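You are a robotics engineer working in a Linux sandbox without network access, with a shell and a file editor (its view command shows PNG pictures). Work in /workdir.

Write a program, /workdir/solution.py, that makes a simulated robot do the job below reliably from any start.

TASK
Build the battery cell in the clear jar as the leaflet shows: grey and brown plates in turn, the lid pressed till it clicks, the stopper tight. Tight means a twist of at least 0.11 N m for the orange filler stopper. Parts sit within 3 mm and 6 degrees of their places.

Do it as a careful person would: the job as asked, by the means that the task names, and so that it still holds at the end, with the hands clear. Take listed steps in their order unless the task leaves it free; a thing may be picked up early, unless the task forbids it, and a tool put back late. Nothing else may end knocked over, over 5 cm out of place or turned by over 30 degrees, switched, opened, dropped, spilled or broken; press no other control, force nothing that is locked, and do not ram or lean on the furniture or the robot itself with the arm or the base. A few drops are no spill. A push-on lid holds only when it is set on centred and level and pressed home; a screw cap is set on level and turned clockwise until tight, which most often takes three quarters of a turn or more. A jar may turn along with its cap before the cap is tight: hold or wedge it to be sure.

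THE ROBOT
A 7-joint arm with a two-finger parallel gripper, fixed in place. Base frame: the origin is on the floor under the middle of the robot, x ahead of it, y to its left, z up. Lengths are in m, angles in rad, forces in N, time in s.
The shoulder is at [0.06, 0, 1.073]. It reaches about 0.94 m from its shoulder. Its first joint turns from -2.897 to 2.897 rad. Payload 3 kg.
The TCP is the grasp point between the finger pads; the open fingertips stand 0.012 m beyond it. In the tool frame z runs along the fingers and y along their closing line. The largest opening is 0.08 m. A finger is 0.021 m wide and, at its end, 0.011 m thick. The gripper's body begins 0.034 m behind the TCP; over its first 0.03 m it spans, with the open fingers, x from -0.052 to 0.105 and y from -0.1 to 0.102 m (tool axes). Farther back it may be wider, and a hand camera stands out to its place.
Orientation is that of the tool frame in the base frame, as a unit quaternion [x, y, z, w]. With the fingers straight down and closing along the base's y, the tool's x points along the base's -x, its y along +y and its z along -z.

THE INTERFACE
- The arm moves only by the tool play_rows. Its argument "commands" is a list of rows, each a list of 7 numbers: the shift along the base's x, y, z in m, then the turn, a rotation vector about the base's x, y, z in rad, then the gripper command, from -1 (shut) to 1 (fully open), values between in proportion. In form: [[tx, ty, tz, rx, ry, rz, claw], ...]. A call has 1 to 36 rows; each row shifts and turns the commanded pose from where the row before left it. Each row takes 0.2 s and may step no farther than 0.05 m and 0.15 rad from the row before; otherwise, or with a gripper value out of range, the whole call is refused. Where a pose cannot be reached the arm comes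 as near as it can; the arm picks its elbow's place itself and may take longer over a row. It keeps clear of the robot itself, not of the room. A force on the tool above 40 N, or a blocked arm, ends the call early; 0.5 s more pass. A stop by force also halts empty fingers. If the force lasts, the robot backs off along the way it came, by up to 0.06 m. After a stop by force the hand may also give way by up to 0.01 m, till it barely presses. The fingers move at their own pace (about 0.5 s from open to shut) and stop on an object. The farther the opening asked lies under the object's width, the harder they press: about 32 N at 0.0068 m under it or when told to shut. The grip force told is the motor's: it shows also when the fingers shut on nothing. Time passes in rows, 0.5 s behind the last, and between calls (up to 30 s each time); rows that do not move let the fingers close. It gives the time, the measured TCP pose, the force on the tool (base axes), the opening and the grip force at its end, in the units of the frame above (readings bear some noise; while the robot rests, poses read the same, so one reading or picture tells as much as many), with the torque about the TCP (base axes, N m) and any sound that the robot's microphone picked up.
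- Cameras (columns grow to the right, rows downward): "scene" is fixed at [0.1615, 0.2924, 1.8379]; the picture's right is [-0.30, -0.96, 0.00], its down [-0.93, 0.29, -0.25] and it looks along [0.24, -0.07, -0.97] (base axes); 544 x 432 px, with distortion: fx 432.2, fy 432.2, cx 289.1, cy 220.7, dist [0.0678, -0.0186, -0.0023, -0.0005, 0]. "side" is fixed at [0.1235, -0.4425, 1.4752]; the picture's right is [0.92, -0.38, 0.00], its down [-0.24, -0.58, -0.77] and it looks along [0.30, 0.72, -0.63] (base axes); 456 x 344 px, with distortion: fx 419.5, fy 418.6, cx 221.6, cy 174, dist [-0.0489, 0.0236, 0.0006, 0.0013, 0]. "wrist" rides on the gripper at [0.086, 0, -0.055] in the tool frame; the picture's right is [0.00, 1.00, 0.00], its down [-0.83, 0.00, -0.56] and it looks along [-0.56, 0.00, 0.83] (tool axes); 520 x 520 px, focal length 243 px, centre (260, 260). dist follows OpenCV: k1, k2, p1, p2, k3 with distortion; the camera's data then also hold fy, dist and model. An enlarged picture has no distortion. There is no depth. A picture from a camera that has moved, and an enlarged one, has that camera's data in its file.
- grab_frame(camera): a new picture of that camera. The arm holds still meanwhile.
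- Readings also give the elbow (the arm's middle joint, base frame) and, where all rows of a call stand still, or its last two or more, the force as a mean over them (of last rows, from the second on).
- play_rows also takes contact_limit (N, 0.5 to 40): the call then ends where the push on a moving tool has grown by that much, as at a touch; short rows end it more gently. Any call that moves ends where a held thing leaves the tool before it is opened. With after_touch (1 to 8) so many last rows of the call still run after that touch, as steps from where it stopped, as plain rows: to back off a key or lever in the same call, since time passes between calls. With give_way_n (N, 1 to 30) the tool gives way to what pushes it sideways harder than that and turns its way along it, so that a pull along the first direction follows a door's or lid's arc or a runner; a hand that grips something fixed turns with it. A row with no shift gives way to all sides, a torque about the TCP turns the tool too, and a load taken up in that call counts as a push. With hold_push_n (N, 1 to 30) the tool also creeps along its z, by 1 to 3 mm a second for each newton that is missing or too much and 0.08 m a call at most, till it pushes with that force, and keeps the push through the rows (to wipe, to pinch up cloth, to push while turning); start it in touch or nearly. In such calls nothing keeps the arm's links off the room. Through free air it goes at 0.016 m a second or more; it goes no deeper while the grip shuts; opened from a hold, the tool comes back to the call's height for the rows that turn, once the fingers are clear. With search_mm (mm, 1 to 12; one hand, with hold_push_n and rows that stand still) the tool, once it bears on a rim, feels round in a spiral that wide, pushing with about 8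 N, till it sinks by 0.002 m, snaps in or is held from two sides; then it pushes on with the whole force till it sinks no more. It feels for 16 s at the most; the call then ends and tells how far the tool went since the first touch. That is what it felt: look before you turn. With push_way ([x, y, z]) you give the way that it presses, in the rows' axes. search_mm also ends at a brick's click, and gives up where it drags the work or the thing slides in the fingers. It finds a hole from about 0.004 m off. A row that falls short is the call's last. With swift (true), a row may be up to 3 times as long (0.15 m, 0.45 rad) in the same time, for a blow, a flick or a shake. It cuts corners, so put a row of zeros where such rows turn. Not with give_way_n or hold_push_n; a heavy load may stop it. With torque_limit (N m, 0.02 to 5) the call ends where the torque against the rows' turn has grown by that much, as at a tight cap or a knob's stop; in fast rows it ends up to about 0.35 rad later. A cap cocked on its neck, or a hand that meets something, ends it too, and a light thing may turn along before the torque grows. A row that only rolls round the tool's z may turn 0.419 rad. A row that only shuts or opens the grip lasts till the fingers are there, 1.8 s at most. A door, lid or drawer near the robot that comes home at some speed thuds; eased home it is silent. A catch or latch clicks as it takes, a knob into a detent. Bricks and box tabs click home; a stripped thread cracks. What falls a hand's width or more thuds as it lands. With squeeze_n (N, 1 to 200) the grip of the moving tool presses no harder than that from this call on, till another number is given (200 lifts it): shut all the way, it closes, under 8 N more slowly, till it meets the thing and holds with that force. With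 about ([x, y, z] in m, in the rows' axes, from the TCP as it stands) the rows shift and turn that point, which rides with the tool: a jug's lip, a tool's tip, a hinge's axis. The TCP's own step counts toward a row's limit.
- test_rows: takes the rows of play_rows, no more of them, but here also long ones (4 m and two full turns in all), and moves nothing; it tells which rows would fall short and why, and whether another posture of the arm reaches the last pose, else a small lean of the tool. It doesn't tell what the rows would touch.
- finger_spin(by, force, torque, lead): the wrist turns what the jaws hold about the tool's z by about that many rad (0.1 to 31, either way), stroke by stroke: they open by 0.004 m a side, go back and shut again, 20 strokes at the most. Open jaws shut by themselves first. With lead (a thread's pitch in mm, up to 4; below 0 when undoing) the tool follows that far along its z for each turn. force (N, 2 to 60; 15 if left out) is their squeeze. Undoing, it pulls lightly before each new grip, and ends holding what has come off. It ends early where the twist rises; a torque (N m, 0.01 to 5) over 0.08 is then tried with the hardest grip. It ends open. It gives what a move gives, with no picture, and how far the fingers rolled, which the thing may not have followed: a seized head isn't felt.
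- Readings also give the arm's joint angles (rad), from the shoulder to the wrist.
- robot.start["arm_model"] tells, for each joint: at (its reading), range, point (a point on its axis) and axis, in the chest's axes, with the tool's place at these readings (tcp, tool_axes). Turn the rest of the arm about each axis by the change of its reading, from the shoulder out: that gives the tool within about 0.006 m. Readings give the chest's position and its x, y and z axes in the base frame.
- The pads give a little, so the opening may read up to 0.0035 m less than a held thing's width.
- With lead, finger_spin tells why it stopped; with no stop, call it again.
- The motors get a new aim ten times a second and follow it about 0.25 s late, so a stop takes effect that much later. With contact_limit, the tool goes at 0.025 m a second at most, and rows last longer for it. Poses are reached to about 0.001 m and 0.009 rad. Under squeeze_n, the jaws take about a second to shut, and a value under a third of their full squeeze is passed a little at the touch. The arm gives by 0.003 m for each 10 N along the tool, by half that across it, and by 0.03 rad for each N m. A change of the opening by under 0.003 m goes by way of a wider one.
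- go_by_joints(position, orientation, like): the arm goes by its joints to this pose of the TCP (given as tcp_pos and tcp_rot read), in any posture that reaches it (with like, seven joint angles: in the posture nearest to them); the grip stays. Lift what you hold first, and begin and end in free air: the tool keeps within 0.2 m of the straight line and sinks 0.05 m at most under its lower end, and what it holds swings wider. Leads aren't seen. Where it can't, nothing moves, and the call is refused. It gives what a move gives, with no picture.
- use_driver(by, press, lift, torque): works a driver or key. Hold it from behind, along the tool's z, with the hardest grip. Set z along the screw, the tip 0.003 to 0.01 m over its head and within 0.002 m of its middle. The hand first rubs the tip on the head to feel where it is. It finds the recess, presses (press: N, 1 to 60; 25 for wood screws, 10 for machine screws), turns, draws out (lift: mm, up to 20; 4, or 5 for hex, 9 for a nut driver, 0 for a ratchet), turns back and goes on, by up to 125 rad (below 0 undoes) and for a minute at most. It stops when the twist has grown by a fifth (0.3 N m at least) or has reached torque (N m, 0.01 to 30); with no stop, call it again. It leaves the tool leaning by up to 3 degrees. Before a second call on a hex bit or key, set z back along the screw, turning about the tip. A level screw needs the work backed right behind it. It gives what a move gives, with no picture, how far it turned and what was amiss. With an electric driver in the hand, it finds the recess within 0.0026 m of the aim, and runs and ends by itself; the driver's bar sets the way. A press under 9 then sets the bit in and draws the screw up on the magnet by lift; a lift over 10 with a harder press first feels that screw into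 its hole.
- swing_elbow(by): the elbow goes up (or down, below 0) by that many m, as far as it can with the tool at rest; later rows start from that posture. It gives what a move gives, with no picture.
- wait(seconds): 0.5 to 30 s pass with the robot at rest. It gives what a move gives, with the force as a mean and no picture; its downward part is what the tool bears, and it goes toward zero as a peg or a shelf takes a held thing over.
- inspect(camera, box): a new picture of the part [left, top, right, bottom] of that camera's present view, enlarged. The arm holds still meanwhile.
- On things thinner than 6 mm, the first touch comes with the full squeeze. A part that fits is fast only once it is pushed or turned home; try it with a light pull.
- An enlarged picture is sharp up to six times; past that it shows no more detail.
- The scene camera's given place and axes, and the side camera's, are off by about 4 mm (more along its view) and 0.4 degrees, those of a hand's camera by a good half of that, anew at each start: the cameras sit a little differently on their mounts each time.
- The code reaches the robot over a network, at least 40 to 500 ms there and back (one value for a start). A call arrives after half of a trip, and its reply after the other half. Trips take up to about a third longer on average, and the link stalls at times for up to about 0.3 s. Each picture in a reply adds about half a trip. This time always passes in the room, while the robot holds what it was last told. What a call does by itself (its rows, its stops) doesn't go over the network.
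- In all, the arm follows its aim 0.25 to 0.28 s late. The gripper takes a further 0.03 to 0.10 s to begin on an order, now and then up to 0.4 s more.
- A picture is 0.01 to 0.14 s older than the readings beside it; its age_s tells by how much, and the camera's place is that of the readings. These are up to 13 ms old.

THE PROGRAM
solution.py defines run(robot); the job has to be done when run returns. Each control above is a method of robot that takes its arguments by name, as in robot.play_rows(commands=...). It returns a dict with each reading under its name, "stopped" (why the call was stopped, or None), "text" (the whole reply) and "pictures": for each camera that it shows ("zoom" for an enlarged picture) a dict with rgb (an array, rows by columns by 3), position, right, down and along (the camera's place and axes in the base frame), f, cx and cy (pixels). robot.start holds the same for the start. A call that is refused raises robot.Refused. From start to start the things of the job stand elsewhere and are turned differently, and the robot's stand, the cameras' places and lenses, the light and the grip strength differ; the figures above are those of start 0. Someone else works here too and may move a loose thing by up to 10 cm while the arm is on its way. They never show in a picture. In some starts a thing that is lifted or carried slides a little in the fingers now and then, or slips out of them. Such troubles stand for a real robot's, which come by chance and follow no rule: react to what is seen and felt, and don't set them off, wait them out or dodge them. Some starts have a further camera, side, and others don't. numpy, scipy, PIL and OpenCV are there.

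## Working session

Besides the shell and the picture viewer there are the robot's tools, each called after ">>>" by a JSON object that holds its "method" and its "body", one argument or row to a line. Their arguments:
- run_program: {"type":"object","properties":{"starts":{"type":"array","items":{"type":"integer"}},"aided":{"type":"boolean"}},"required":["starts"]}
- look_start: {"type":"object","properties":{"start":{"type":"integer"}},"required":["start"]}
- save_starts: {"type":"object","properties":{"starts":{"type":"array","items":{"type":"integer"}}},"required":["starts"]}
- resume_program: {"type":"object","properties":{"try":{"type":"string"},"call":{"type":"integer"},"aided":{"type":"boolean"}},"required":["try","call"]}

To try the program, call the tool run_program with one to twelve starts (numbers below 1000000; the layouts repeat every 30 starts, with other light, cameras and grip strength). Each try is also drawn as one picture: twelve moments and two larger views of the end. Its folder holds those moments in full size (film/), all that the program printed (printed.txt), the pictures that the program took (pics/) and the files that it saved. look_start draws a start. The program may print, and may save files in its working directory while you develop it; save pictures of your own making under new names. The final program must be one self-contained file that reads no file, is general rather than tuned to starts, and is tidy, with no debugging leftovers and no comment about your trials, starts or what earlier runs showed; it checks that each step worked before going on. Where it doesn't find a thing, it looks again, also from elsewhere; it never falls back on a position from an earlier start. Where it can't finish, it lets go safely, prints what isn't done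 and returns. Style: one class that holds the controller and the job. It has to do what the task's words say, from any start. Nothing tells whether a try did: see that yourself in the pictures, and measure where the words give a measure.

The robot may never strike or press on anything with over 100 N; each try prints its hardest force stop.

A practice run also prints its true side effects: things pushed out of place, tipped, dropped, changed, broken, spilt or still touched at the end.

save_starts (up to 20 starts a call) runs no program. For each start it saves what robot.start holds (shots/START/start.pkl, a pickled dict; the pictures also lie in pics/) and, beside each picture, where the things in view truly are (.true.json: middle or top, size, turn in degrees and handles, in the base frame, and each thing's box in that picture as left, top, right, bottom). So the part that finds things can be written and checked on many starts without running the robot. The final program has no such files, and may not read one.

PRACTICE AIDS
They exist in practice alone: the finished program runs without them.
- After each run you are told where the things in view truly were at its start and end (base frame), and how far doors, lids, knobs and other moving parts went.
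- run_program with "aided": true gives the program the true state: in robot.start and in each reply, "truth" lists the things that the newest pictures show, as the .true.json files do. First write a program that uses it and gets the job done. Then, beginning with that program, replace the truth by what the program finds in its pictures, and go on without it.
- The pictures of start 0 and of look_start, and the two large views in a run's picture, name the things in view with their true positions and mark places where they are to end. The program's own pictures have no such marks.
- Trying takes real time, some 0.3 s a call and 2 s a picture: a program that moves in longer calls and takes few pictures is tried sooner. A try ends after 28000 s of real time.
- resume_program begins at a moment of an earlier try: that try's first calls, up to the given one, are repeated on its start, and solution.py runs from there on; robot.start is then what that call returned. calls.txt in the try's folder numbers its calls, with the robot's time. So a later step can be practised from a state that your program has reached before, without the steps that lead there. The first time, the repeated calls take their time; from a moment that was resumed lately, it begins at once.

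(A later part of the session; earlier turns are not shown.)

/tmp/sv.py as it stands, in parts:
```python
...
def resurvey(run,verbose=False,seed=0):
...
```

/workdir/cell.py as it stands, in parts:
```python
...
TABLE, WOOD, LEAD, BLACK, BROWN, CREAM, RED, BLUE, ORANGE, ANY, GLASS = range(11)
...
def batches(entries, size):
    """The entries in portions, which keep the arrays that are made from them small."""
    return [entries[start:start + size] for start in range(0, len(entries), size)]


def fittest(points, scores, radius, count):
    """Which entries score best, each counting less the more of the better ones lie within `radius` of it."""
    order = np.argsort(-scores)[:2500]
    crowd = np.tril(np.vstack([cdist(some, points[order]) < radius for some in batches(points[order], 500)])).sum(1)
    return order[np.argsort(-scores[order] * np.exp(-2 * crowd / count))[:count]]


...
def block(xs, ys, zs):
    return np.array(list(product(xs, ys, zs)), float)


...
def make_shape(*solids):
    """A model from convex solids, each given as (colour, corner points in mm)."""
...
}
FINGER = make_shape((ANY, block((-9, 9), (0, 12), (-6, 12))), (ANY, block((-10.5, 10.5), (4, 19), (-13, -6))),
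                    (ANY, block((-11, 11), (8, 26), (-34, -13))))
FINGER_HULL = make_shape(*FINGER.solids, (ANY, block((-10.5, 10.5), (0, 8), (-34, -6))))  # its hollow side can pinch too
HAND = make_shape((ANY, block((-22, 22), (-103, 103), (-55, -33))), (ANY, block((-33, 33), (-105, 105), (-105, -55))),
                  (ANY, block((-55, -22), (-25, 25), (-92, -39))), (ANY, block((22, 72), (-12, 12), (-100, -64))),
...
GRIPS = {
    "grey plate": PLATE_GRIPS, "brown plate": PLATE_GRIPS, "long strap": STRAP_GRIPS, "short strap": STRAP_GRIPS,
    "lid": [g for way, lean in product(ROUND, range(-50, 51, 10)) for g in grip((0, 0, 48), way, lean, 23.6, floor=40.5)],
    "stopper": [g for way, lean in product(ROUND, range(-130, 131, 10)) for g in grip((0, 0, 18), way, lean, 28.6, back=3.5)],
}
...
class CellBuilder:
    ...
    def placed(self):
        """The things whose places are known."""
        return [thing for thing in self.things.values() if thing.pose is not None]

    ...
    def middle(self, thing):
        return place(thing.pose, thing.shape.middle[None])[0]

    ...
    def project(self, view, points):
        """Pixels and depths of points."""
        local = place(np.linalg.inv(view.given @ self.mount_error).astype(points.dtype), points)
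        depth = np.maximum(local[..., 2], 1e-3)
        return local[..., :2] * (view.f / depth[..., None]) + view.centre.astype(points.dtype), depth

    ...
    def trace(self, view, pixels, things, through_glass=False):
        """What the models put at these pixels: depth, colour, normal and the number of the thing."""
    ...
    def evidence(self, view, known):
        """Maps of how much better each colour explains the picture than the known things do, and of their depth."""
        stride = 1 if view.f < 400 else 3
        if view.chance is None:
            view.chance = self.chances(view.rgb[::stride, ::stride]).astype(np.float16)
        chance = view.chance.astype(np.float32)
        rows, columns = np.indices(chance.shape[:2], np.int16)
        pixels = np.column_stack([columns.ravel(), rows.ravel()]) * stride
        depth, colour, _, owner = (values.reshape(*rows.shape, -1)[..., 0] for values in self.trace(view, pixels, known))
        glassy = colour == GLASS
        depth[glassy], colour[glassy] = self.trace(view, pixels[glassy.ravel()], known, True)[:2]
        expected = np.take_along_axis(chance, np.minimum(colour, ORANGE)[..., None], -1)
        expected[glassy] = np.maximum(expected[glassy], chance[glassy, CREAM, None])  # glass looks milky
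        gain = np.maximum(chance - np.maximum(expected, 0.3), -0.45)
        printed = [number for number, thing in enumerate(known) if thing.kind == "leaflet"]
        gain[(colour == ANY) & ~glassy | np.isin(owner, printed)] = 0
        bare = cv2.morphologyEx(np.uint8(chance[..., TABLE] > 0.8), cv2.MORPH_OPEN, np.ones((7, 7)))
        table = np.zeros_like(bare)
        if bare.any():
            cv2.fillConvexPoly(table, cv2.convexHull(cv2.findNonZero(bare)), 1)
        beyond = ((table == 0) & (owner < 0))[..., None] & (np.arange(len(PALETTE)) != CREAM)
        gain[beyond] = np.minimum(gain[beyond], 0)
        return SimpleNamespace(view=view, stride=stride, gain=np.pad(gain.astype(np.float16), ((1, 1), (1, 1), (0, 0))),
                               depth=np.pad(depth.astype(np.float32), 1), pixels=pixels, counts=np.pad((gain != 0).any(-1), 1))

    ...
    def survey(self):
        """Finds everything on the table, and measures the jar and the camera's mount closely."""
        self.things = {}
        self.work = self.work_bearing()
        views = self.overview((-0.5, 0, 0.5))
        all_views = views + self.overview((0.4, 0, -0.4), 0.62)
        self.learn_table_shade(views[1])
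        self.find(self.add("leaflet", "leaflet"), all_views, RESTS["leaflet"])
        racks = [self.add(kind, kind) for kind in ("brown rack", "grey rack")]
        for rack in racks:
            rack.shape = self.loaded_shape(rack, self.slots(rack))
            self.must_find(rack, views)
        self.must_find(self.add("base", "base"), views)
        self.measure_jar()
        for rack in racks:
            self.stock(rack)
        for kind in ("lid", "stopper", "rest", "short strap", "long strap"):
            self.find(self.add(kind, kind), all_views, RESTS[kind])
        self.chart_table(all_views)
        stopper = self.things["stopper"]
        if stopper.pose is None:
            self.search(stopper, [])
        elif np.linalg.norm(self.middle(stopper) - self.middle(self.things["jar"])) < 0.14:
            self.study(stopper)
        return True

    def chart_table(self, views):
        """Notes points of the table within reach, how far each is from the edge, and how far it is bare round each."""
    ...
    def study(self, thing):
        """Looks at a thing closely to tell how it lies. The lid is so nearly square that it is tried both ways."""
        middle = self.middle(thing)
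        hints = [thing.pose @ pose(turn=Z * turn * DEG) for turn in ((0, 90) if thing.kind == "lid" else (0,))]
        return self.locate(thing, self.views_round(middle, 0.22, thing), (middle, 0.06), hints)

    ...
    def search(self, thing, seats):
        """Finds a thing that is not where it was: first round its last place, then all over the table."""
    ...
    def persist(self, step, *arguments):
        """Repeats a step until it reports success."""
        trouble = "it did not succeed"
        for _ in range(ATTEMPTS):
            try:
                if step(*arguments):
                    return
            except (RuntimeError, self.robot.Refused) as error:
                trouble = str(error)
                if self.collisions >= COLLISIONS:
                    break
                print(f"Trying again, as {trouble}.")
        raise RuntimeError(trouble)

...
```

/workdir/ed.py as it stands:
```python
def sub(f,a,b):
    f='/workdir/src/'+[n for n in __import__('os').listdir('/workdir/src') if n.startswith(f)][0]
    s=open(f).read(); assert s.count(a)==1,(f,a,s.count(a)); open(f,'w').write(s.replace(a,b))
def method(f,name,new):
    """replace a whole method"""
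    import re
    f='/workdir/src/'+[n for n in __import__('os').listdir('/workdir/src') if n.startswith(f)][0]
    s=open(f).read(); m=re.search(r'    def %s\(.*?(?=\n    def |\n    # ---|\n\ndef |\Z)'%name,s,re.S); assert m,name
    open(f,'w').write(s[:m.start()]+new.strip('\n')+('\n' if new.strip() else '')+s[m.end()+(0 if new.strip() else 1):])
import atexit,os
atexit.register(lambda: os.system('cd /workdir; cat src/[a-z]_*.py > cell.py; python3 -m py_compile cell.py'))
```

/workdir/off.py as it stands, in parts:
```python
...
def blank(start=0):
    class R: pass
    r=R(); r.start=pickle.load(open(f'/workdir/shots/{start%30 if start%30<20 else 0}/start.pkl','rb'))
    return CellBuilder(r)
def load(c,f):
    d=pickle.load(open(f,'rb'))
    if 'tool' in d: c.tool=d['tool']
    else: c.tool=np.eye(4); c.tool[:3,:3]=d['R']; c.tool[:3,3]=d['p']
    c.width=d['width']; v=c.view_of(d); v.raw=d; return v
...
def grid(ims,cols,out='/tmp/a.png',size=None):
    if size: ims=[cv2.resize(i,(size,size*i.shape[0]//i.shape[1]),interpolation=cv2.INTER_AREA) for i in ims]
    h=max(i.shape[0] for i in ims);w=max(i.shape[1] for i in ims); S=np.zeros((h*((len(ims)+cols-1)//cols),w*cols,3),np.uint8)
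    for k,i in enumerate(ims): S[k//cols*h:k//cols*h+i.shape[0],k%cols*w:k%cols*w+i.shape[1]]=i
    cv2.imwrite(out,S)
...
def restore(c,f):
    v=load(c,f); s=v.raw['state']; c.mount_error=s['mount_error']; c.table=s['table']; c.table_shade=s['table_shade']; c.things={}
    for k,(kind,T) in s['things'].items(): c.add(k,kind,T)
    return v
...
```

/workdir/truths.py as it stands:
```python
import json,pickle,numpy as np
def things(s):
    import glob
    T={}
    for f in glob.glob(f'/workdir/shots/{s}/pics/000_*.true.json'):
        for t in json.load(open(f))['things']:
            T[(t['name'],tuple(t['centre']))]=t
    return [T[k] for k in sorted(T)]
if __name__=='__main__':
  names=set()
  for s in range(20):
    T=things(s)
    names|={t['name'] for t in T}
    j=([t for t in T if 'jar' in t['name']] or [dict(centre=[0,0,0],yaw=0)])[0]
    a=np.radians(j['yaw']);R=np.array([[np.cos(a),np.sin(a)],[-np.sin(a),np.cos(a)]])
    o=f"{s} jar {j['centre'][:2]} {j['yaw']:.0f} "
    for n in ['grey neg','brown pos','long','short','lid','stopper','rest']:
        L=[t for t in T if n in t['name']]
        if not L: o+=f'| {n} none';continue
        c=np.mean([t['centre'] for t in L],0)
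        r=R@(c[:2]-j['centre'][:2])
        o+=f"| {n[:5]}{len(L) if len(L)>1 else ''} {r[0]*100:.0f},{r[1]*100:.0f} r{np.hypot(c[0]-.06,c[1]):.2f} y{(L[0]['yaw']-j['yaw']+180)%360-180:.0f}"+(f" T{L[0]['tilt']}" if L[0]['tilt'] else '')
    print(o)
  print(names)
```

```bash
cd /workdir; ./sm 034 100 12 | grep -v "^==" | cut -c1-900; for s in 125 132; do echo == $s; grep -n "Trying" runs/034_start$s/log.txt | head -3; done
```

```text
the long strap is not where it was.;[84|503] HEARD snap;[93|617] STOPPED it has come off its thread and is still held;[93|617] spin it has come off its thread and is still held 12.043 [ 0.8  0.3  0.4  2.2 -0.1  0.7  0.;[94|620] height 0.047;[94|646] spin rose 0.035 [ 0.6  0.3  0.5  2.2 -0.2  0.7 -1.2];[95|649] height 0.0471;The cell is built.;real 851 cpu 80 MB 290;
[74|384] HEARD snap;[83|490] spin rose 12.06 [ 0.1 -0.   0.3  2.6  0.   0.6  0.4];[84|493] height 0.0474;The cell is built.;real 660 cpu 53 MB 281;
[54|354] STOPPED stopped in row 5: the held thing left the tool; the commanded pose is now the measu;the brown plate 4 slipped out of the fingers.;[84|544] HEARD snap;the stopper is not where it was.;[103|752] spin rose 11.921 [ 0.4  0.2  0.1  2.3 -0.   0.6  0.5];[104|755] height 0.0472;The cell is built.;real 899 cpu 102 MB 288;
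ValueError: need at least one array to concatenate;real 576 cpu 54 MB 282;
[72|378] STOPPED stopped in row 1: the force on the tool passed its limit at 40 N (the readings are ;[74|393] HEARD snap;[83|502] spin rose 12.06 [ 0.9  0.3  0.3  2.1 -0.1  0.7  0.6];[84|504] height 0.0474;The cell is built.;real 693 cpu 55 MB 281;
[76|394] HEARD snap;[85|502] spin rose 11.903 [ 1.1  0.6  0.3  1.7 -0.2  0.9  0.7];[86|504] height 0.0473;The cell is built.;real 679 cpu 55 MB 296;
[74|378] HEARD snap;[83|446] STOPPED it has come off its thread and is still held;[83|446] spin it has come off its thread and is still held 0.349 [ 0.5  0.1  0.6  2.4 -0.1  0.6 -1.1;[84|448] height 0.0537;[84|509] spin rose 11.711 [ 0.6  0.1  0.5  2.4 -0.1  0.6  0.6];[85|511] height 0.0477;The cell is built.;real 695 cpu 56 MB 289;
[61|324] STOPPED stopped in row 6: the held thing left the tool; the commanded pose is now the measu;the long strap slipped out of the fingers.;[82|448] HEARD snap;[91|521] STOPPED it has come off its thread and is still held;[91|521] spin it has come off its thread and is still held 6.981 [ 1.7  0.5 -0.6  2.   0.4  0.8  2.1;[92|524] height 0.0499;[92|566] STOPPED it has come off its thread and is still held;[92|566] spin it has come off its thread and is still held 5.201 [ 1.3  0.4 -0.2  2.   0.1  0.7 -0.2;[93|568] height 0.0472;[93|591] spin rose 0.017 [ 1.1  0.4  0.   2.  -0.   0.7 -1.3];[94|594] height 0.0474;The cell is built.;
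the brown plate 1 slipped out of the fingers.;[42|242] STOPPED stopped in row 5: the held thing left the tool; the commanded pose is now the measu;the brown plate 2 slipped out of the fingers.;[65|373] STOPPED stopped in row 5: the held thing left the tool; the commanded pose is now the measu;the grey plate 2 slipped out of the fingers.;ValueError: need at least one array to concatenate;real 692 cpu 78 MB 288;
[59|330] STOPPED stopped in row 5: the held thing left the tool; the commanded pose is now the measu;the grey plate 1 slipped out of the fingers.;[85|474] HEARD snap;[94|555] STOPPED it has come off its thread and is still held;[94|555] spin it has come off its thread and is still held 7.156 [ 1.7  0.5 -0.5  2.   0.3  0.8  2.1;[95|557] height 0.0493;[95|600] spin rose 4.974 [ 1.2  0.4  0.   2.   0.   0.8 -0.5];[96|602] height 0.0477;The cell is built.;real 765 cpu 67 MB 293;
[78|419] HEARD snap;[87|484] STOPPED it has come off its thread and is still held;[87|484] spin it has come off its thread and is still held 2.286 [ 1.5  0.5 -0.2  1.9  0.1  0.8  0.6;[88|486] height 0.0524;[88|507] STOPPED it has come off its thread and is still held;[88|507] spin it has come off its thread and is still held 3.089 [ 1.5  0.5 -0.3  1.9  0.2  0.8  1.3;[89|509] height 0.0506;[89|526] STOPPED it has come off its thread and is still held;[89|526] spin it has come off its thread and is still held 1.047 [ 1.3  0.5 -0.   1.9  0.   0.8 -0.6;[90|529] height 0.05;[90|564] spin rose 5.707 [ 1.2  0.5  0.   1.9 -0.   0.8  0.3];[91|567] height 0.0474;
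[73|410] HEARD snap;[91|598] spin rose 13.055 [ 0.1  0.1  0.4  2.5 -0.   0.6 -1.9];[92|600] height 0.0473;The cell is built.;real 794 cpu 84 MB 281;
== 125
== 132
79:Trying again, as the brown plate 1 slipped out of the fingers.
109:Trying again, as the brown plate 2 slipped out of the fingers.
150:Trying again, as the grey plate 2 slipped out of the fingers.
```

```bash
cd /workdir; tail -32 runs/034_start125/log.txt | cut -c1-200; echo; tail -8 runs/034_start132/log.txt | cut -c1-200; echo; grep -n -B14 -A12 "passed its limit" runs/034_start126/log.txt | cut -c1-190
```

```text
  File "/workdir/cell.py", line 1569, in run
    self.persist(self.advance, kind, seats, False)
    ~~~~~~~~~~~~^^^^^^^^^^^^^^^^^^^^^^^^^^^^^^^^^^
  File "/workdir/cell.py", line 1489, in persist
    if step(*arguments):
       ~~~~^^^^^^^^^^^^
  File "/workdir/cell.py", line 1472, in advance
    self.search(thing, seats)
    ~~~~~~~~~~~^^^^^^^^^^^^^^
  File "/workdir/cell.py", line 1149, in search
    if self.locate(thing, self.overview(turns, radius), None) and self.study(thing):
                                                                  ~~~~~~~~~~^^^^^^^
  File "/workdir/cell.py", line 1119, in study
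    return self.locate(thing, self.views_round(middle, 0.22, thing), (middle, 0.06), hints)
           ~~~~~~~~~~~^^^^^^^^^^^^^^^^^^^^^^^^^^^^^^^^^^^^^^^^^^^^^^^^^^^^^^^^^^^^^^^^^^^^^
  File "/workdir/cell.py", line 1110, in locate
    found = [(self.find(thing, views, None, near, hints), thing.pose)]
              ~~~~~~~~~^^^^^^^^^^^^^^^^^^^^^^^^^^^^^^^^^
  File "/workdir/cell.py", line 925, in find
    for thing.pose in [*hints, *self.hunt(thing.shape, maps, rests, near)]:
                                ~~~~~~~~~^^^^^^^^^^^^^^^^^^^^^^^^^^^^^^^^
  File "/workdir/cell.py", line 823, in hunt
    return list(poses[best[fittest(corners[best].mean(1), scores[best], shape.radius, 6 if rests else 8)]])
                           ~~~~~~~^^^^^^^^^^^^^^^^^^^^^^^^^^^^^^^^^^^^^^^^^^^^^^^^^^^^^^^^^^^^^^^^^^^^^^
  File "/workdir/cell.py", line 78, in fittest
    crowd = np.tril(np.vstack([cdist(some, points[order]) < radius for some in batches(points[order], 500)])).sum(1)
                    ~~~~~~~~~^^^^^^^^^^^^^^^^^^^^^^^^^^^^^^^^^^^^^^^^^^^^^^^^^^^^^^^^^^^^^^^^^^^^^^^^^^^^^^^
    return _nx.concatenate(arrs, 0, dtype=dtype, casting=casting)
           ~~~~~~~~~~~~~~~^^^^^^^^^^^^^^^^^^^^^^^^^^^^^^^^^^^^^^^
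ValueError: need at least one array to concatenate
real 576 cpu 54 MB 282

  File "/workdir/cell.py", line 78, in fittest
    crowd = np.tril(np.vstack([cdist(some, points[order]) < radius for some in batches(points[order], 500)])).sum(1)
                    ~~~~~~~~~^^^^^^^^^^^^^^^^^^^^^^^^^^^^^^^^^^^^^^^^^^^^^^^^^^^^^^^^^^^^^^^^^^^^^^^^^^^^^^^
    return _nx.concatenate(arrs, 0, dtype=dtype, casting=casting)
           ~~~~~~~~~~~~~~~^^^^^^^^^^^^^^^^^^^^^^^^^^^^^^^^^^^^^^^
ValueError: need at least one array to concatenate
real 692 cpu 78 MB 288

148-[65|344] confirm short strap 0.64 0.79 [ 1.   2.2 -0.1 -0.2 -0.2 -0.5]
149-[66|347] confirm short strap 0.65 0.71 [-0.1 -0.  -0.2 -0.5  0.1  0.1]
150-[66|351] grip short strap 0.0123 [-0.3 -0.5 -0.3 -0.4 -0.  -0. ]
151-[67|352] held short strap [0.57, 0.45] 0.52 [ 0.4 -0.3  0.2  0.2  0.1 -0. ]
152-[68|352] held short strap [0.61, 0.53, 0.54, 0.07, 0.39, 0.45] 0.62 [ 0.5 -0.3  0.2  0.1 -0.2 -0.5]
153-[68|352] plan short strap 0.5 (0.0123, array([ 0., -0., -1.]), 'jar')
154-[69|358] held short strap [0.8, 0.76] 0.89 [ 0.3  0.  -0.3  0.1 -0.   0. ]
155-[69|363] lower short strap 6 -0.2 [ 1.6 -0.6 -1.5] 
156-[70|366] confirm short strap 0.76 0.91 [-0.4  0.1  0.1 -0.6 -0.1 -0.6]
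157-[70|366] seated short strap [-1.4  0.4 -0.  -0.7  0.  -0.2]
158-[70|366] hemmed 0.0364 False
159-[70|366] plan lid 1.09 (0.0236, array([ 0.,  0., -1.]), 'jar')
160-[71|371] confirm lid 0.84 0.85 [-1.   2.1 -0.   0.1  0.1  0. ]
161-[72|374] confirm lid 0.89 0.93 [-0.   0.2  0.2 -0.1  0.   0. ]
162:[72|378] STOPPED stopped in row 1: the force on the tool passed its limit at 40 N (the readings are from after the stop); the commanded pose is now the measured one
163-[72|378] grip lid 0.0253 [-1.4 -0.3 -0.2  0.  -0.2 -0. ]
164-[73|380] held lid [0.87, 0.82] 0.88 [ 0.1 -0.1  0.2 -0.   0.2  0.1]
165-[73|380] plan lid 1.0 (0.0253, array([-0.,  0., -1.]), 'jar')
166-[74|385] held lid [0.89, 0.84] 0.91 [ 0.   0.   0.  -0.   0.1  0.1]
167-[74|391] lower lid 6 1.1 [ 1.9  0.5 -0.2] 
168-[74|393] HEARD snap
169-[74|393] press 15 0.8792 [ 3.6 -2.6 -1.3] snap
170-[75|396] confirm lid 0.86 0.94 [-0.7  0.6  0.2  0.2  0.2  0. ]
171-[75|396] seated lid [-0.  -0.2  0.  -0.1  0.1 -0.2]
172-[78|408]   cand stopper [ 89.5 549.5 752.9] 0.9 0.73 0.9 True
173-[78|408]   cand stopper [ 89.5 549.5 760.2] 0.91 0.47 0.9 True
174-[78|408]   cand stopper [ 89.5 549.5 760.2] 0.92 0.47 0.9 True
```

```bash
cd /workdir; for s in 125 132; do echo == $s; grep  "short strap" runs/034_start$s/log.txt | cut -c1-130 | tail -32; done; grep -c "find short strap.* 0$" runs/0{28,29,30,34}_start*/log.txt | grep -v ":0"
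```

```text
== 125
[14|60]   cand short strap [448.4 535.  750.2] 0.47 0.37 0.7 True
[14|60]   cand short strap [457.8 528.2 757.5] 0.46 0.35 0.0 True
[14|60]   cand short strap [751.  224.5 757.6] 0.04 0.13 0.27 True
[14|60]   cand short strap [748.8 314.6 757. ] 0.02 0.15 0.3 True
[14|60]   cand short strap [750.9 276.8 757. ] 0.07 0.15 0.27 True
[14|60]   cand short strap [746.  381.  756.9] -0.05 0.13 0.32 True
[14|60] find short strap False [] 0
[69|384]   cand short strap [ 362.9 -236.7  762.9] 0.66 0.74 0.77 True
[69|384]   cand short strap [637.9 -26.  791.2] 0.33 0.69 0.78 True
[69|384]   cand short strap [ 359.3 -238.3  767.6] 0.66 0.65 0.72 True
[69|384]   cand short strap [666.5 -39.9 763.7] 0.59 0.0 0.59 False
[69|384]   cand short strap [643.8 -19.4 777.6] 0.41 0.68 0.86 True
[69|384]   cand short strap [674.1 -31.4 788.4] 0.13 0.39 0.5 True
[69|384]   cand short strap [ 364.2 -226.   761.6] 0.51 0.72 0.75 True
[69|384]   cand short strap [ 362.  -241.3  764.3] 0.54 0.5 0.68 True
[69|384] find short strap True [71.5 60.8 57.3 53.7 48.5 45.9] [ 362.9 -236.7  762.9]
[69|384]   cand short strap [ 362.8 -239.   757.6] 0.7 0.73 0.81 True
[69|384]   cand short strap [747.1 333.  757.7] 0.01 0.14 0.32 True
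[69|384]   cand short strap [ 946.4 -344.6  757.3] 0.49 0.34 0.78 True
[69|384]   cand short strap [762.8 283.  757.4] 1.0 0.24 0.16 False
[69|384]   cand short strap [751.9 209.2 757.7] 0.09 0.22 0.31 True
[69|384]   cand short strap [750.8 254.4 757.4] 0.05 0.14 0.32 True
[69|384] find short strap False [71.9] [ 362.8 -239.   757.6]
[69|384]   cand short strap [ 948.7 -335.9  750.5] 0.78 0.69 0.82 True
[69|384]   cand short strap [ 368.2 -240.6  750.4] 0.32 0.32 0.6 True
[69|384]   cand short strap [754.3 320.8 750.9] 0.06 0.26 0.35 True
[69|384]   cand short strap [754.9 269.9 750.9] -0.01 0.25 0.34 True
[69|384]   cand short strap [ 950.5 -337.1  750.4] 0.81 0.69 0.81 True
[69|384]   cand short strap [ 935.1 -356.   750.5] 0.29 0.34 0.65 True
[69|384] find short strap False [73.4 70.5] [ 950.5 -337.1  750.4]
== 132
[14|59]   cand short strap [462.3 637.2 758. ] 0.47 0.45 0.0 True
[14|59]   cand short strap [459.8 612.6 750.2] 0.22 0.22 0.58 True
[14|59]   cand short strap [781.2 355.3 757.6] 0.03 0.14 0.24 True
[14|59]   cand short strap [777.2 415.8 757.4] 0.12 0.16 0.24 True
[14|59]   cand short strap [793.8 310.7 750.8] 0.17 0.18 0.26 False
[14|59]   cand short strap [801.7 281.7 756.9] 0.85 0.36 0.12 False
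[14|59] find short strap False [] 0
[94|544]   cand short strap [ 483.9 -191.9  760.1] 0.47 0.74 0.7 True
[94|544]   cand short strap [ 483.9 -192.   759.9] 0.49 0.74 0.7 True
[94|544]   cand short strap [ 489.1 -205.8  743.1] 0.51 0.48 0.68 False
[94|544]   cand short strap [ 481.2 -178.1  752.8] 0.42 0.33 0.68 False
[94|544]   cand short strap [ 486.8 -197.6  763.8] 0.54 0.46 0.72 True
[94|544]   cand short strap [676.7 261.2 770.5] 0.06 0.72 0.88 False
[94|544]   cand short strap [ 486.9 -197.3  764. ] 0.48 0.53 0.7 True
[94|544]   cand short strap [ 488.3 -201.1  758.7] 0.47 0.48 0.66 True
[94|544] find short strap True [65.3 63.6 46.8 45.7 42.5] [ 483.9 -192.   759.9]
[94|544]   cand short strap [ 484.3 -193.   758.1] 0.49 0.73 0.71 True
[94|544]   cand short strap [ 990.7 -409.6  757.5] 0.76 0.42 0.92 True
[94|544]   cand short strap [781.2 348.1 757.3] -0.01 0.14 0.24 True
[94|544]   cand short strap [790.5 262.5 757.2] 0.09 0.14 0.24 True
[94|544]   cand short strap [774.5 409.9 757.5] -0.01 0.15 0.25 True
[94|544]   cand short strap [792.9 224.5 757.5] 0.1 0.11 0.24 True
[94|544] find short strap False [65. 48.] [ 484.3 -193.   758.1]
[94|544]   cand short strap [ 488.2 -202.1  750.1] 0.46 0.46 0.68 True
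[94|544]   cand short strap [ 479.  -180.7  750.2] 0.4 0.36 0.67 True
[94|544]   cand short strap [ 951.8 -375.8  750.6] 0.98 0.77 1.0 True
[94|544]   cand short strap [ 972.9 -416.3  750.5] 0.53 0.25 0.81 True
[94|544]   cand short strap [793.  316.  750.5] 0.19 0.21 0.26 False
[94|544]   cand short strap [796.1 275.  750.5] 0.21 0.2 0.25 False
[94|544] find short strap False [75.7 46.4] [ 951.8 -375.8  750.6]
runs/028_start74/log.txt:2
runs/034_start125/log.txt:1
runs/034_start132/log.txt:1
```

```bash
cd /workdir; cat > /tmp/t.py <<'E'
from off import *
ims=[]
c=blank(125)
for n in (3,4,5,6,7,8,67,68,69):
    v=restore(c,f'runs/034_start125/v{n}.pkl'); im=v.raw['rgb'][...,::-1].copy()
    for p,col in (([.364,-.239,.758],(0,255,0)),([.95,-.337,.75],(0,0,255)),([.751,.27,.757],(255,0,0))):
        u,d=c.project(v,np.array([p])); cv2.circle(im,tuple(u[0].clip(-999,999).astype(int)),16,col,1)
    cv2.putText(im,str(n),(5,22),0,.7,(0,255,255),2); ims.append(im)
grid(ims,3,size=460)
E
python3 - < /tmp/t.py
```

```text
(no output)
```

View /tmp/a.png

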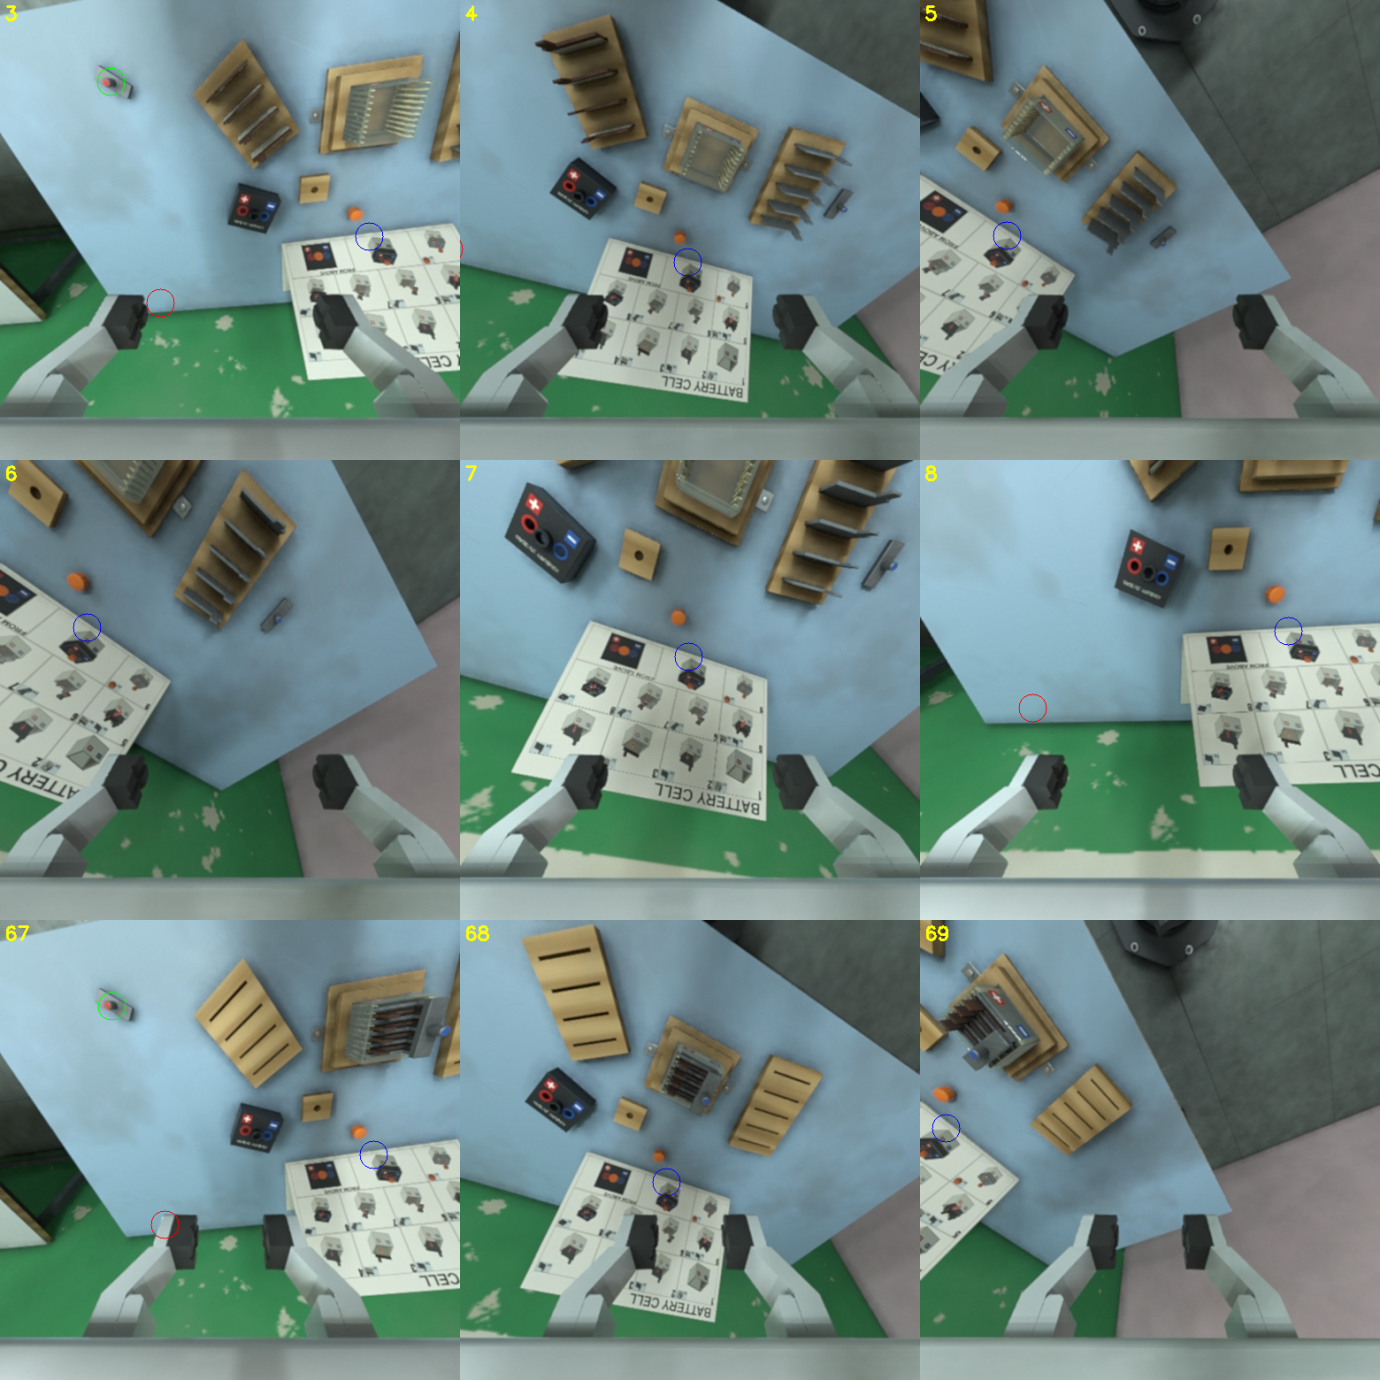

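```bash
cd /workdir; cat > /tmp/t.py <<'E'
from off import *
ims=[]
for run,n in (('034_start125',67),('034_start132',92),('034_start125',7)):
    c=blank(int(run[9:])); restore(c,f'runs/{run}/v{max(n,20)}.pkl'); v=load(c,f'runs/{run}/v{n}.pkl')
    known=[t for t in c.placed() if t.kind not in('short strap',)]
    m=c.evidence(v,known); own=c.trace(v,m.pixels,known)[3].reshape(520,520)
    im=v.raw['rgb'][...,::-1].copy()
    im=cv2.resize(im,None,fx=2,fy=2,interpolation=cv2.INTER_CUBIC)
    for mask in (own>=len(known),own==0):
        cs,_=cv2.findContours(cv2.resize(np.uint8(mask),None,fx=2,fy=2,interpolation=0),cv2.RETR_LIST,cv2.CHAIN_APPROX_NONE); cv2.drawContours(im,cs,-1,(0,0,255),1)
    g=np.uint8(np.clip(m.gain[1:-1,1:-1,LEAD].astype(float)*300+100,0,255)); g=cv2.cvtColor(cv2.resize(g,None,fx=2,fy=2),cv2.COLOR_GRAY2BGR)
    ims+=[im[440:940,100:900],g[440:940,100:900]]
grid(ims,2)
E
python3 - < /tmp/t.py
```

```text
(no output)
```

View /tmp/a.png

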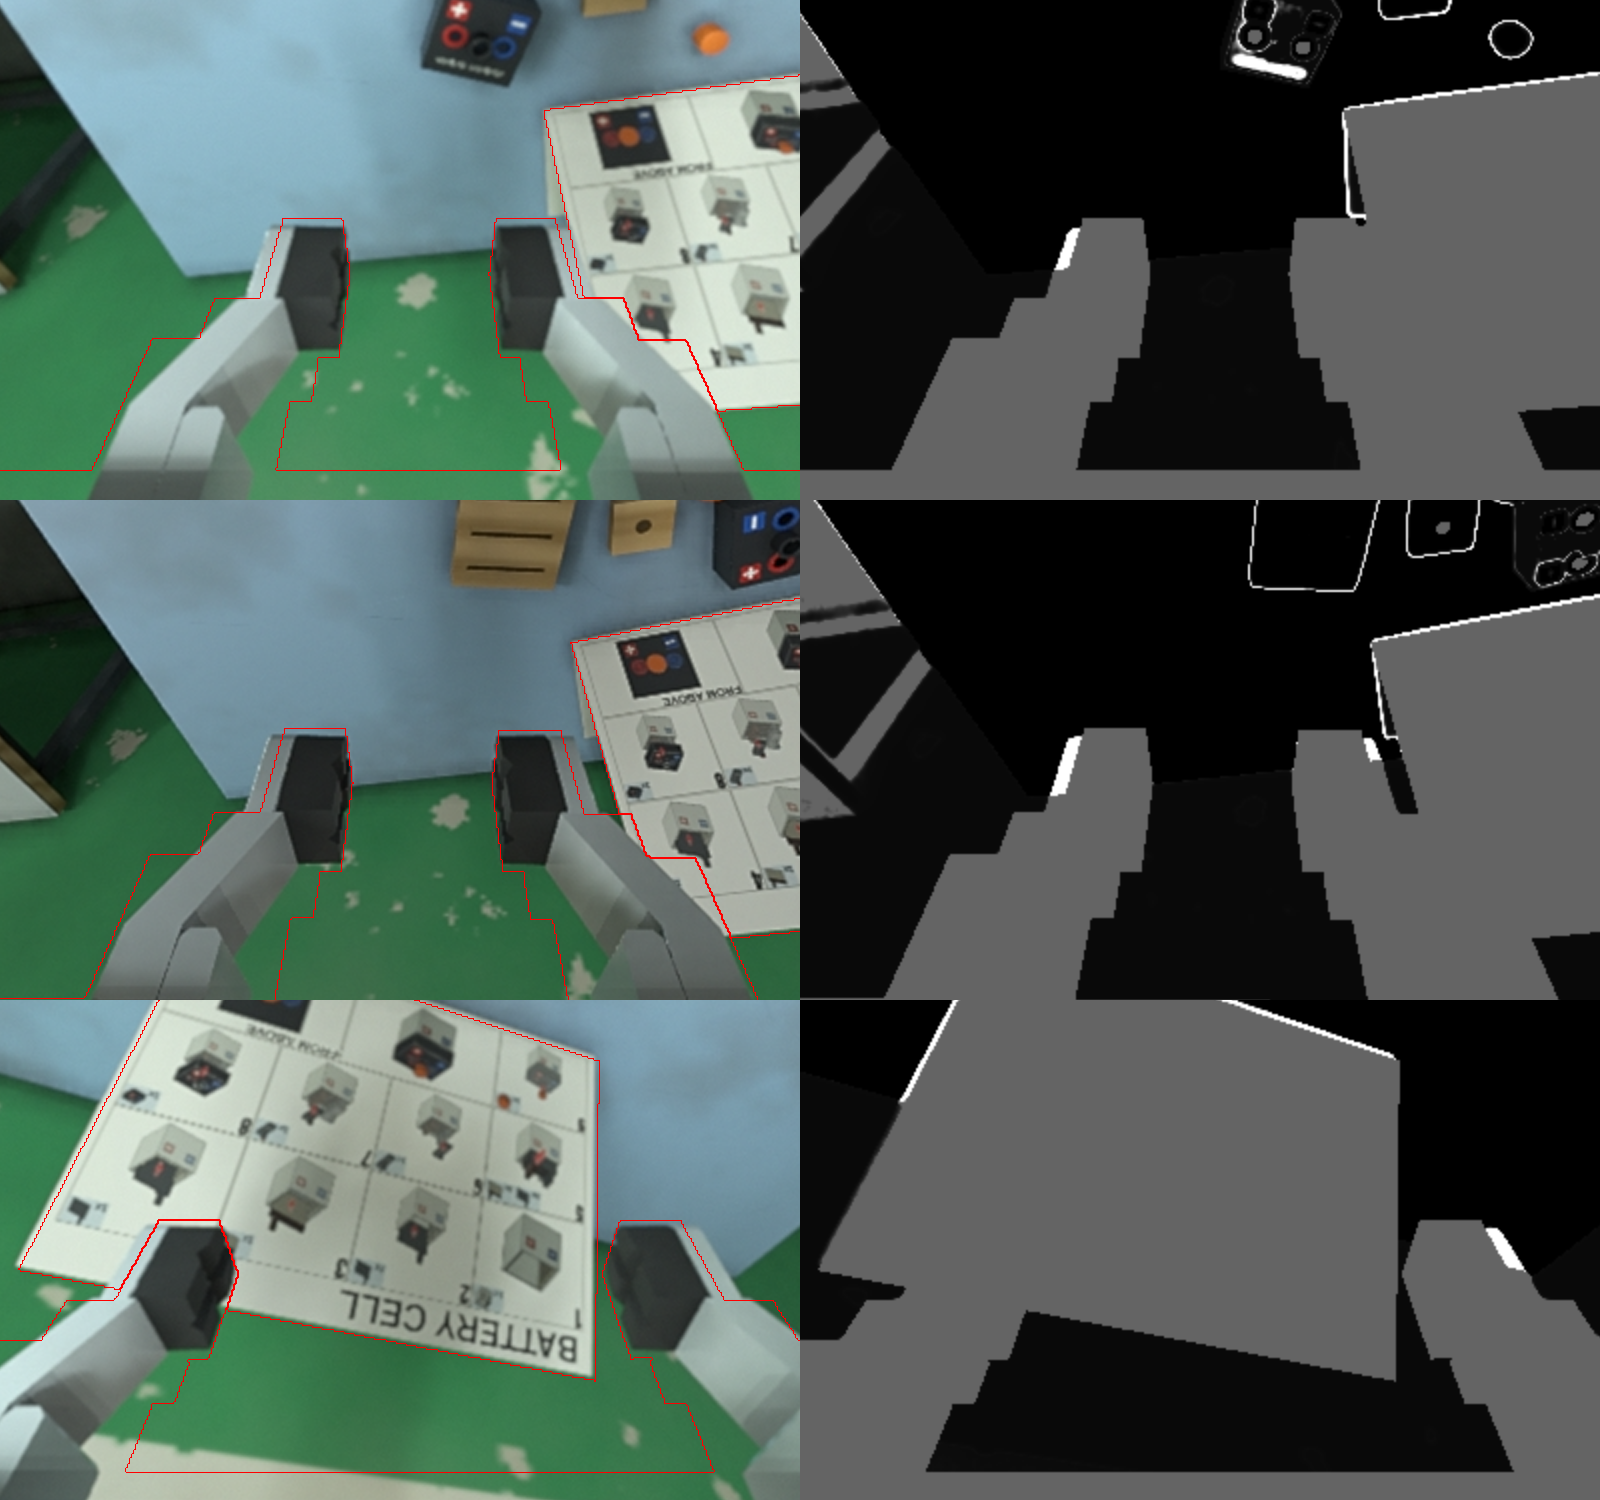

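```bash
cd /workdir; cat reg.py; cat > /tmp/t.py <<'E'
from ed import *
sub('a','''    order = np.argsort(-scores)[:2500]
    crowd = np.tril(np.vstack([cdist(some, points[order]) < radius for some in batches(points[order], 500)])).sum(1)
''','''    order = np.argsort(-scores)[:2500]
    crowd = np.tril(np.vstack([cdist(some, points[order]) < radius for some in batches(points[order], 500)])).sum(1)
''')
sub('a','for start in range(0, len(entries), size)]','for start in range(0, max(len(entries), 1), size)]')
E
grep -n "batches(" src/*.py | cut -c1-190
```

```text
"""regression of recorded searches: python3 - < reg.py with env PART=0/1"""
from off import *
import time
def cases(pats):
    for f in sorted(sum([glob.glob(f'runs/{p}_start*/log.txt') for p in pats],[])):
        run=f.split('/')[1]; L=open(f).read().split('\n'); started=False; seen=[]; 
        for i,l in enumerate(L):
            if ' plan ' in l: started=True
            m=re.match(r'\[(\d+)\|\d+\] (?:find|recognise) (.*?) (True|\[)',l)
            if m and started and 'rack' not in m[2] and ' False' not in l and (not seen or seen[-1][0]!=int(m[1])):
                n,name=int(m[1]),m[2]; seen.append((n,))
                # truth: state at the last confirm before the next grip
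                T=None
                for j in range(i,len(L)):
                    g=re.match(r'\[(\d+)\|\d+\] grip '+name,L[j])
                    if g: T=pickle.load(open(f'runs/{run}/v{g[1]}.pkl','rb'))['state']['things'][name][1]; break
                if (run,name)==('025_start44','grey plate 2'): T=6
                if (run,name)==('025_start45','brown plate 3'): T=5
                if T is not None: yield run,n,name,T
def check(run,n,name,T,verbose=False):
    c=blank(int(run.split('start')[1])); V=[restore(c,f'runs/{run}/v{k}.pkl') for k in (n-2,n-1,n)]
    if verbose: c.log=lambda *w: print(*w)
    t=c.things[name]
    if isinstance(T,int): T=c.where(STEPS[T][1][0])
    mid=place(T,t.shape.middle[None])[0]; close=t.pose is not None
    if close and np.linalg.norm(c.middle(t)-mid)>.06: near=(c.middle(t),.06); want=None
    else: near=(mid+[.01,.01,0],.06 if close else .2); want=T
    ok=c.locate(t,V,near,[t.pose] if close else [])
    if want is None: return 'ok' if not ok else 'FALSE'
    if not ok: return 'MISSED'+('c' if close else 'f')
    P,Q=place(t.pose,t.shape.corners),place(T,t.shape.corners); e=cdist(P,Q).min(1).max()/MM
    return 'ok' if e<(5 if close else 12) or (not close and np.linalg.norm(c.middle(t)-mid)<.04) else f'OFF{"c" if close else "f"}{e:.0f}'
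if __name__=='__main__':
    part=int(os.environ['PART']); out=[]
    for k,(run,n,name,T) in enumerate(cases(os.environ.get('RUNS','018 020 023 024 025').split())):
        if k%2==part and (name!='stopper' or k%3==0):
            r=check(run,n,name,T); out.append(r)
            if r!='ok': print(run,n,name,r,flush=True)
    print(out.count('ok'),'of',len(out))
src/a_geo.py:70:def batches(entries, size):
src/a_geo.py:78:    crowd = np.tril(np.vstack([cdist(some, points[order]) < radius for some in batches(points[order], 500)])).sum(1)
src/a_geo.py:111:    for some in batches(np.arange(len(frames)), 100):
src/c_init.py:121:        return np.concatenate([(point_gaps(some, fixed).min(2) - radii).min(1) for some in batches(balls, 500)])
src/d_see.py:31:            for near in batches(np.flatnonzero(towards @ towards - (ways @ towards) ** 2 < shape.radius ** 2), 20000):
src/d_see.py:173:        for chunk in batches(np.arange(len(poses)), 1000):
```

```bash
cd /workdir; cat > /tmp/t.py <<'E'
from ed import *
sub('a','for some in batches(points[order], 500)])).sum(1)','for some in np.array_split(points[order], 5)])).sum(1)')
E
python3 - < /tmp/t.py
export RUNS="024 025 028 029 030 034"
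(PART=0 python3 - < reg.py > /tmp/base0.txt 2>&1 &) ; sleep 3; (PART=1 python3 - < reg.py > /tmp/base1.txt 2>&1 &) ; sleep 570; cat /tmp/base?.txt
```

```text
025_start33 90 brown plate 4 FALSE
025_start33 97 brown plate 4 FALSE
025_start33 104 brown plate 4 FALSE
```

```bash
cd /workdir; cat > /tmp/t.py <<'E'
from ed import *
sub('b','''FINGER = make_shape((ANY, block((-9, 9), (0, 12), (-6, 12))), (ANY, block((-10.5, 10.5), (4, 19), (-13, -6))),
                    (ANY, block((-11, 11), (8, 26), (-34, -13))))
FINGER_HULL = make_shape(*FINGER.solids, (ANY, block((-10.5, 10.5), (0, 8), (-34, -6))))  # its hollow side can pinch too
''','''SHANK = (ANY, block((-10.5, 10.5), (4, 19), (-13, -6))), (ANY, block((-11, 11), (8, 26), (-34, -13)))
FINGER = make_shape((ANY, block((-9, 9), (0, 16.5), (-6, 12))), *SHANK)  # what it hides in a picture
FINGER_HULL = make_shape((ANY, block((-9, 9), (0, 12), (-6, 12))), (ANY, block((-10.5, 10.5), (0, 8), (-34, -6))), *SHANK)
''')
sub('d','''        printed = [number''','''        blended = cv2.morphologyEx(np.uint8(owner < 0), cv2.MORPH_GRADIENT, np.ones((5, 5))) > 0
        gain[blended, LEAD] = np.minimum(gain[blended, LEAD], 0)  # any outline against the table looks grey
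        printed = [number''')
sub('e','''        stopper = self.things["stopper"]
        if stopper.pose is None:
            self.search(stopper, [])
        elif np.linalg.norm(self.middle(stopper) - self.middle(self.things["jar"])) < 0.14:
            self.study(stopper)
        return True
''','''        stopper = self.things["stopper"]
        if stopper.pose is not None and np.linalg.norm(self.middle(stopper) - self.middle(self.things["jar"])) < 0.14:
            self.study(stopper)
        for thing in self.things.values():
            if thing.pose is None and thing.kind in GRIPS:
                self.search(thing, [])
        return True
''')
sub('f','except (RuntimeError, self.robot.Refused) as error:','except (RuntimeError, ValueError, self.robot.Refused) as error:')
E
python3 - < /tmp/t.py; sleep 200; cat /tmp/base?.txt; pgrep -c python3
```

```text
025_start33 90 brown plate 4 FALSE
025_start33 97 brown plate 4 FALSE
025_start33 104 brown plate 4 FALSE
53 of 56
56 of 56
1
```

```bash
cd /workdir; export RUNS="024 025 028 029 030 034"
(PART=0 python3 - < reg.py > /tmp/new0.txt 2>&1 &) ; sleep 3; (PART=1 python3 - < reg.py > /tmp/new1.txt 2>&1 &) ; sleep 575; cat /tmp/new?.txt
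```

```text
025_start33 90 brown plate 4 FALSE
025_start33 97 brown plate 4 FALSE
025_start33 104 brown plate 4 FALSE
53 of 56
```

```bash
cd /workdir; sleep 120; cat /tmp/new?.txt; cat > /tmp/t2.py <<'E'
from sv import *
R=sorted(r.split('/')[1] for r in glob.glob('runs/0[23][489]_start*')+glob.glob('runs/030_start*') if r>'runs/028')
for r in R[int(os.environ['PART'])::2]: resurvey(r)
E
(PART=0 python3 - < /tmp/t2.py > /tmp/s0.txt 2>&1 &) ; sleep 3; (PART=1 python3 - < /tmp/t2.py > /tmp/s1.txt 2>&1 &) ; sleep 420; cat /tmp/s?.txt | wc -l; grep -h "none\| [0-9][0-9]\+\( \|$\)\|Error" /tmp/s?.txt
```

```text
025_start33 90 brown plate 4 FALSE
025_start33 97 brown plate 4 FALSE
025_start33 104 brown plate 4 FALSE
53 of 56
56 of 56
14
028_start77 leaf 0.75 | brown r 0.75 1 | grey ra 0.72 1 | base 0.77 1 | lid 0.62 2 | stopper 0.69 4 | rest 0.83 0 | short s 0.38 661 | long st 0.00 none
```

```bash
cd /workdir; sleep 560; cat /tmp/s?.txt | wc -l; grep -h "none\| [0-9][0-9]\+\( \|$\)\|Error" /tmp/s?.txt
```

```text
34
028_start77 leaf 0.75 | brown r 0.75 1 | grey ra 0.72 1 | base 0.77 1 | lid 0.62 2 | stopper 0.69 4 | rest 0.83 0 | short s 0.38 661 | long st 0.00 none
029_start97 leaf 0.71 | brown r 0.72 4 | grey ra 0.71 5 | base 0.71 4 | lid 0.52 4 | stopper 0.69 2 | rest 0.81 0 | short s 0.00 none | long st 0.62 3
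```

```bash
cd /workdir; sleep 300; cat /tmp/s?.txt | wc -l; grep -h "none\| [0-9][0-9]\+\( \|$\)\|Error" /tmp/s?.txt; cat > /tmp/t.py <<'E'
from sv import *
resurvey('028_start77',True)
E
python3 - < /tmp/t.py | grep "strap" | cut -c1-150
```

```text
44
034_start132 leaf 0.79 | brown r 0.78 1 | grey ra 0.61 2 | base 0.77 1 | lid 0.66 3 | stopper 0.71 3 | rest 0.82 0 | short s 0.54 15 | long st 0.62 5
028_start77 leaf 0.75 | brown r 0.75 1 | grey ra 0.72 1 | base 0.77 1 | lid 0.62 2 | stopper 0.69 4 | rest 0.83 0 | short s 0.38 661 | long st 0.00 none
029_start97 leaf 0.71 | brown r 0.72 4 | grey ra 0.71 5 | base 0.71 4 | lid 0.52 4 | stopper 0.69 2 | rest 0.81 0 | short s 0.00 none | long st 0.62 3
  cand short strap [259.55 808.68 750.58] 0.36 0.39 0.66 True
  cand short strap [243.05 793.26 749.87] 0.33 0.29 0.65 True
  cand short strap [256.79 801.73 757.45] 0.42 0.4 0.0 True
  cand short strap [ 67.99 660.11 750.32] 0.46 0.0 0.0 False
  cand short strap [ 99.77 662.12 750.48] 0.31 0.32 0.29 False
  cand short strap [ 42.36 634.58 750.32] 0.37 0.0 0.0 False
find short strap False [38.12] [259.55 808.68 750.58]
  cand long strap [ 71.86 655.6  750.32] 0.44 0.0 0.0 False
  cand long strap [ 26.48 593.78 750.32] 0.35 0.0 0.0 False
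  cand long strap [ 47.65 630.44 750.32] 0.37 0.0 0.0 False
  cand long strap [  2.03 558.37 750.32] 0.23 0.0 0.0 False
find long strap False [] 0
```

```bash
cd /workdir; cat > /tmp/t.py <<'E'
from off import *
import truths
ims=[]
for run,ns in (('028_start77',(3,4,5)),('029_start97',(3,4,8)),('034_start132',(3,4,8))):
  s=int(run[9:]); c=blank(s)
  for n in ns:
    v=restore(c,f'runs/{run}/v{n}.pkl'); im=v.raw['rgb'][...,::-1].copy()
    for t in truths.things(s%30):
        if 'strap' in t['name']:
            u,d=c.project(v,np.array([t['centre']])); cv2.circle(im,tuple(u[0].clip(-999,999).astype(int)),22,(0,255,0),1)
    cv2.putText(im,f'{s}:{n}',(5,22),0,.7,(0,255,255),2); ims.append(im[:400])
grid(ims,3)
E
python3 - < /tmp/t.py;  grep "short strap" runs/028_start77/log.txt | head -8 | cut -c1-120;  grep "short strap" runs/029_start97/log.txt | head -8| cut -c1-120
```

```text
[14|56]   cand short strap [258.6 810.  750.5] 0.37 0.39 0.64 True
[14|56]   cand short strap [527.2 203.5 757.3] 0.58 0.66 0.72 True
[14|56]   cand short strap [429.8 885.1 749.8] 0.49 0.26 0.72 False
[14|56]   cand short strap [440.9 917.2 757.3] 0.26 0.17 0.66 False
[14|56]   cand short strap [441.4 901.9 757.2] 0.48 0.19 0.79 False
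[14|56] find short strap False [56.1 38.5] [527.2 203.5 757.3]
[64|376] plan short strap 0.68 (0.0126, array([ 0.,  0., -1.]), 'jar')
[65|382] confirm short strap 0.68 0.85 [ 0.8  1.5 -0.4 -0.3 -0.1  0. ]
[14|50]   cand short strap [-105.2  780.4  750. ] 0.43 0.42 0.7 True
[14|50]   cand short strap [ 315.2 1046.2  751. ] 0.98 0.42 0.79 False
[14|50]   cand short strap [566.6 569.4 757.2] 0.42 0.62 0.63 True
[14|50]   cand short strap [-93.9 781.7 757.4] 0.42 0.41 0.0 True
[14|50]   cand short strap [382.1 930.9 758.3] 0.87 0.28 0.61 True
[14|50]   cand short strap [ 317.6 1040.   750.3] 0.92 0.37 0.74 False
[14|50] find short strap False [54.4 42.5] [566.6 569.4 757.2]
[64|326] plan short strap 0.54 (0.0126, array([ 0.,  0., -1.]), 'jar')
```

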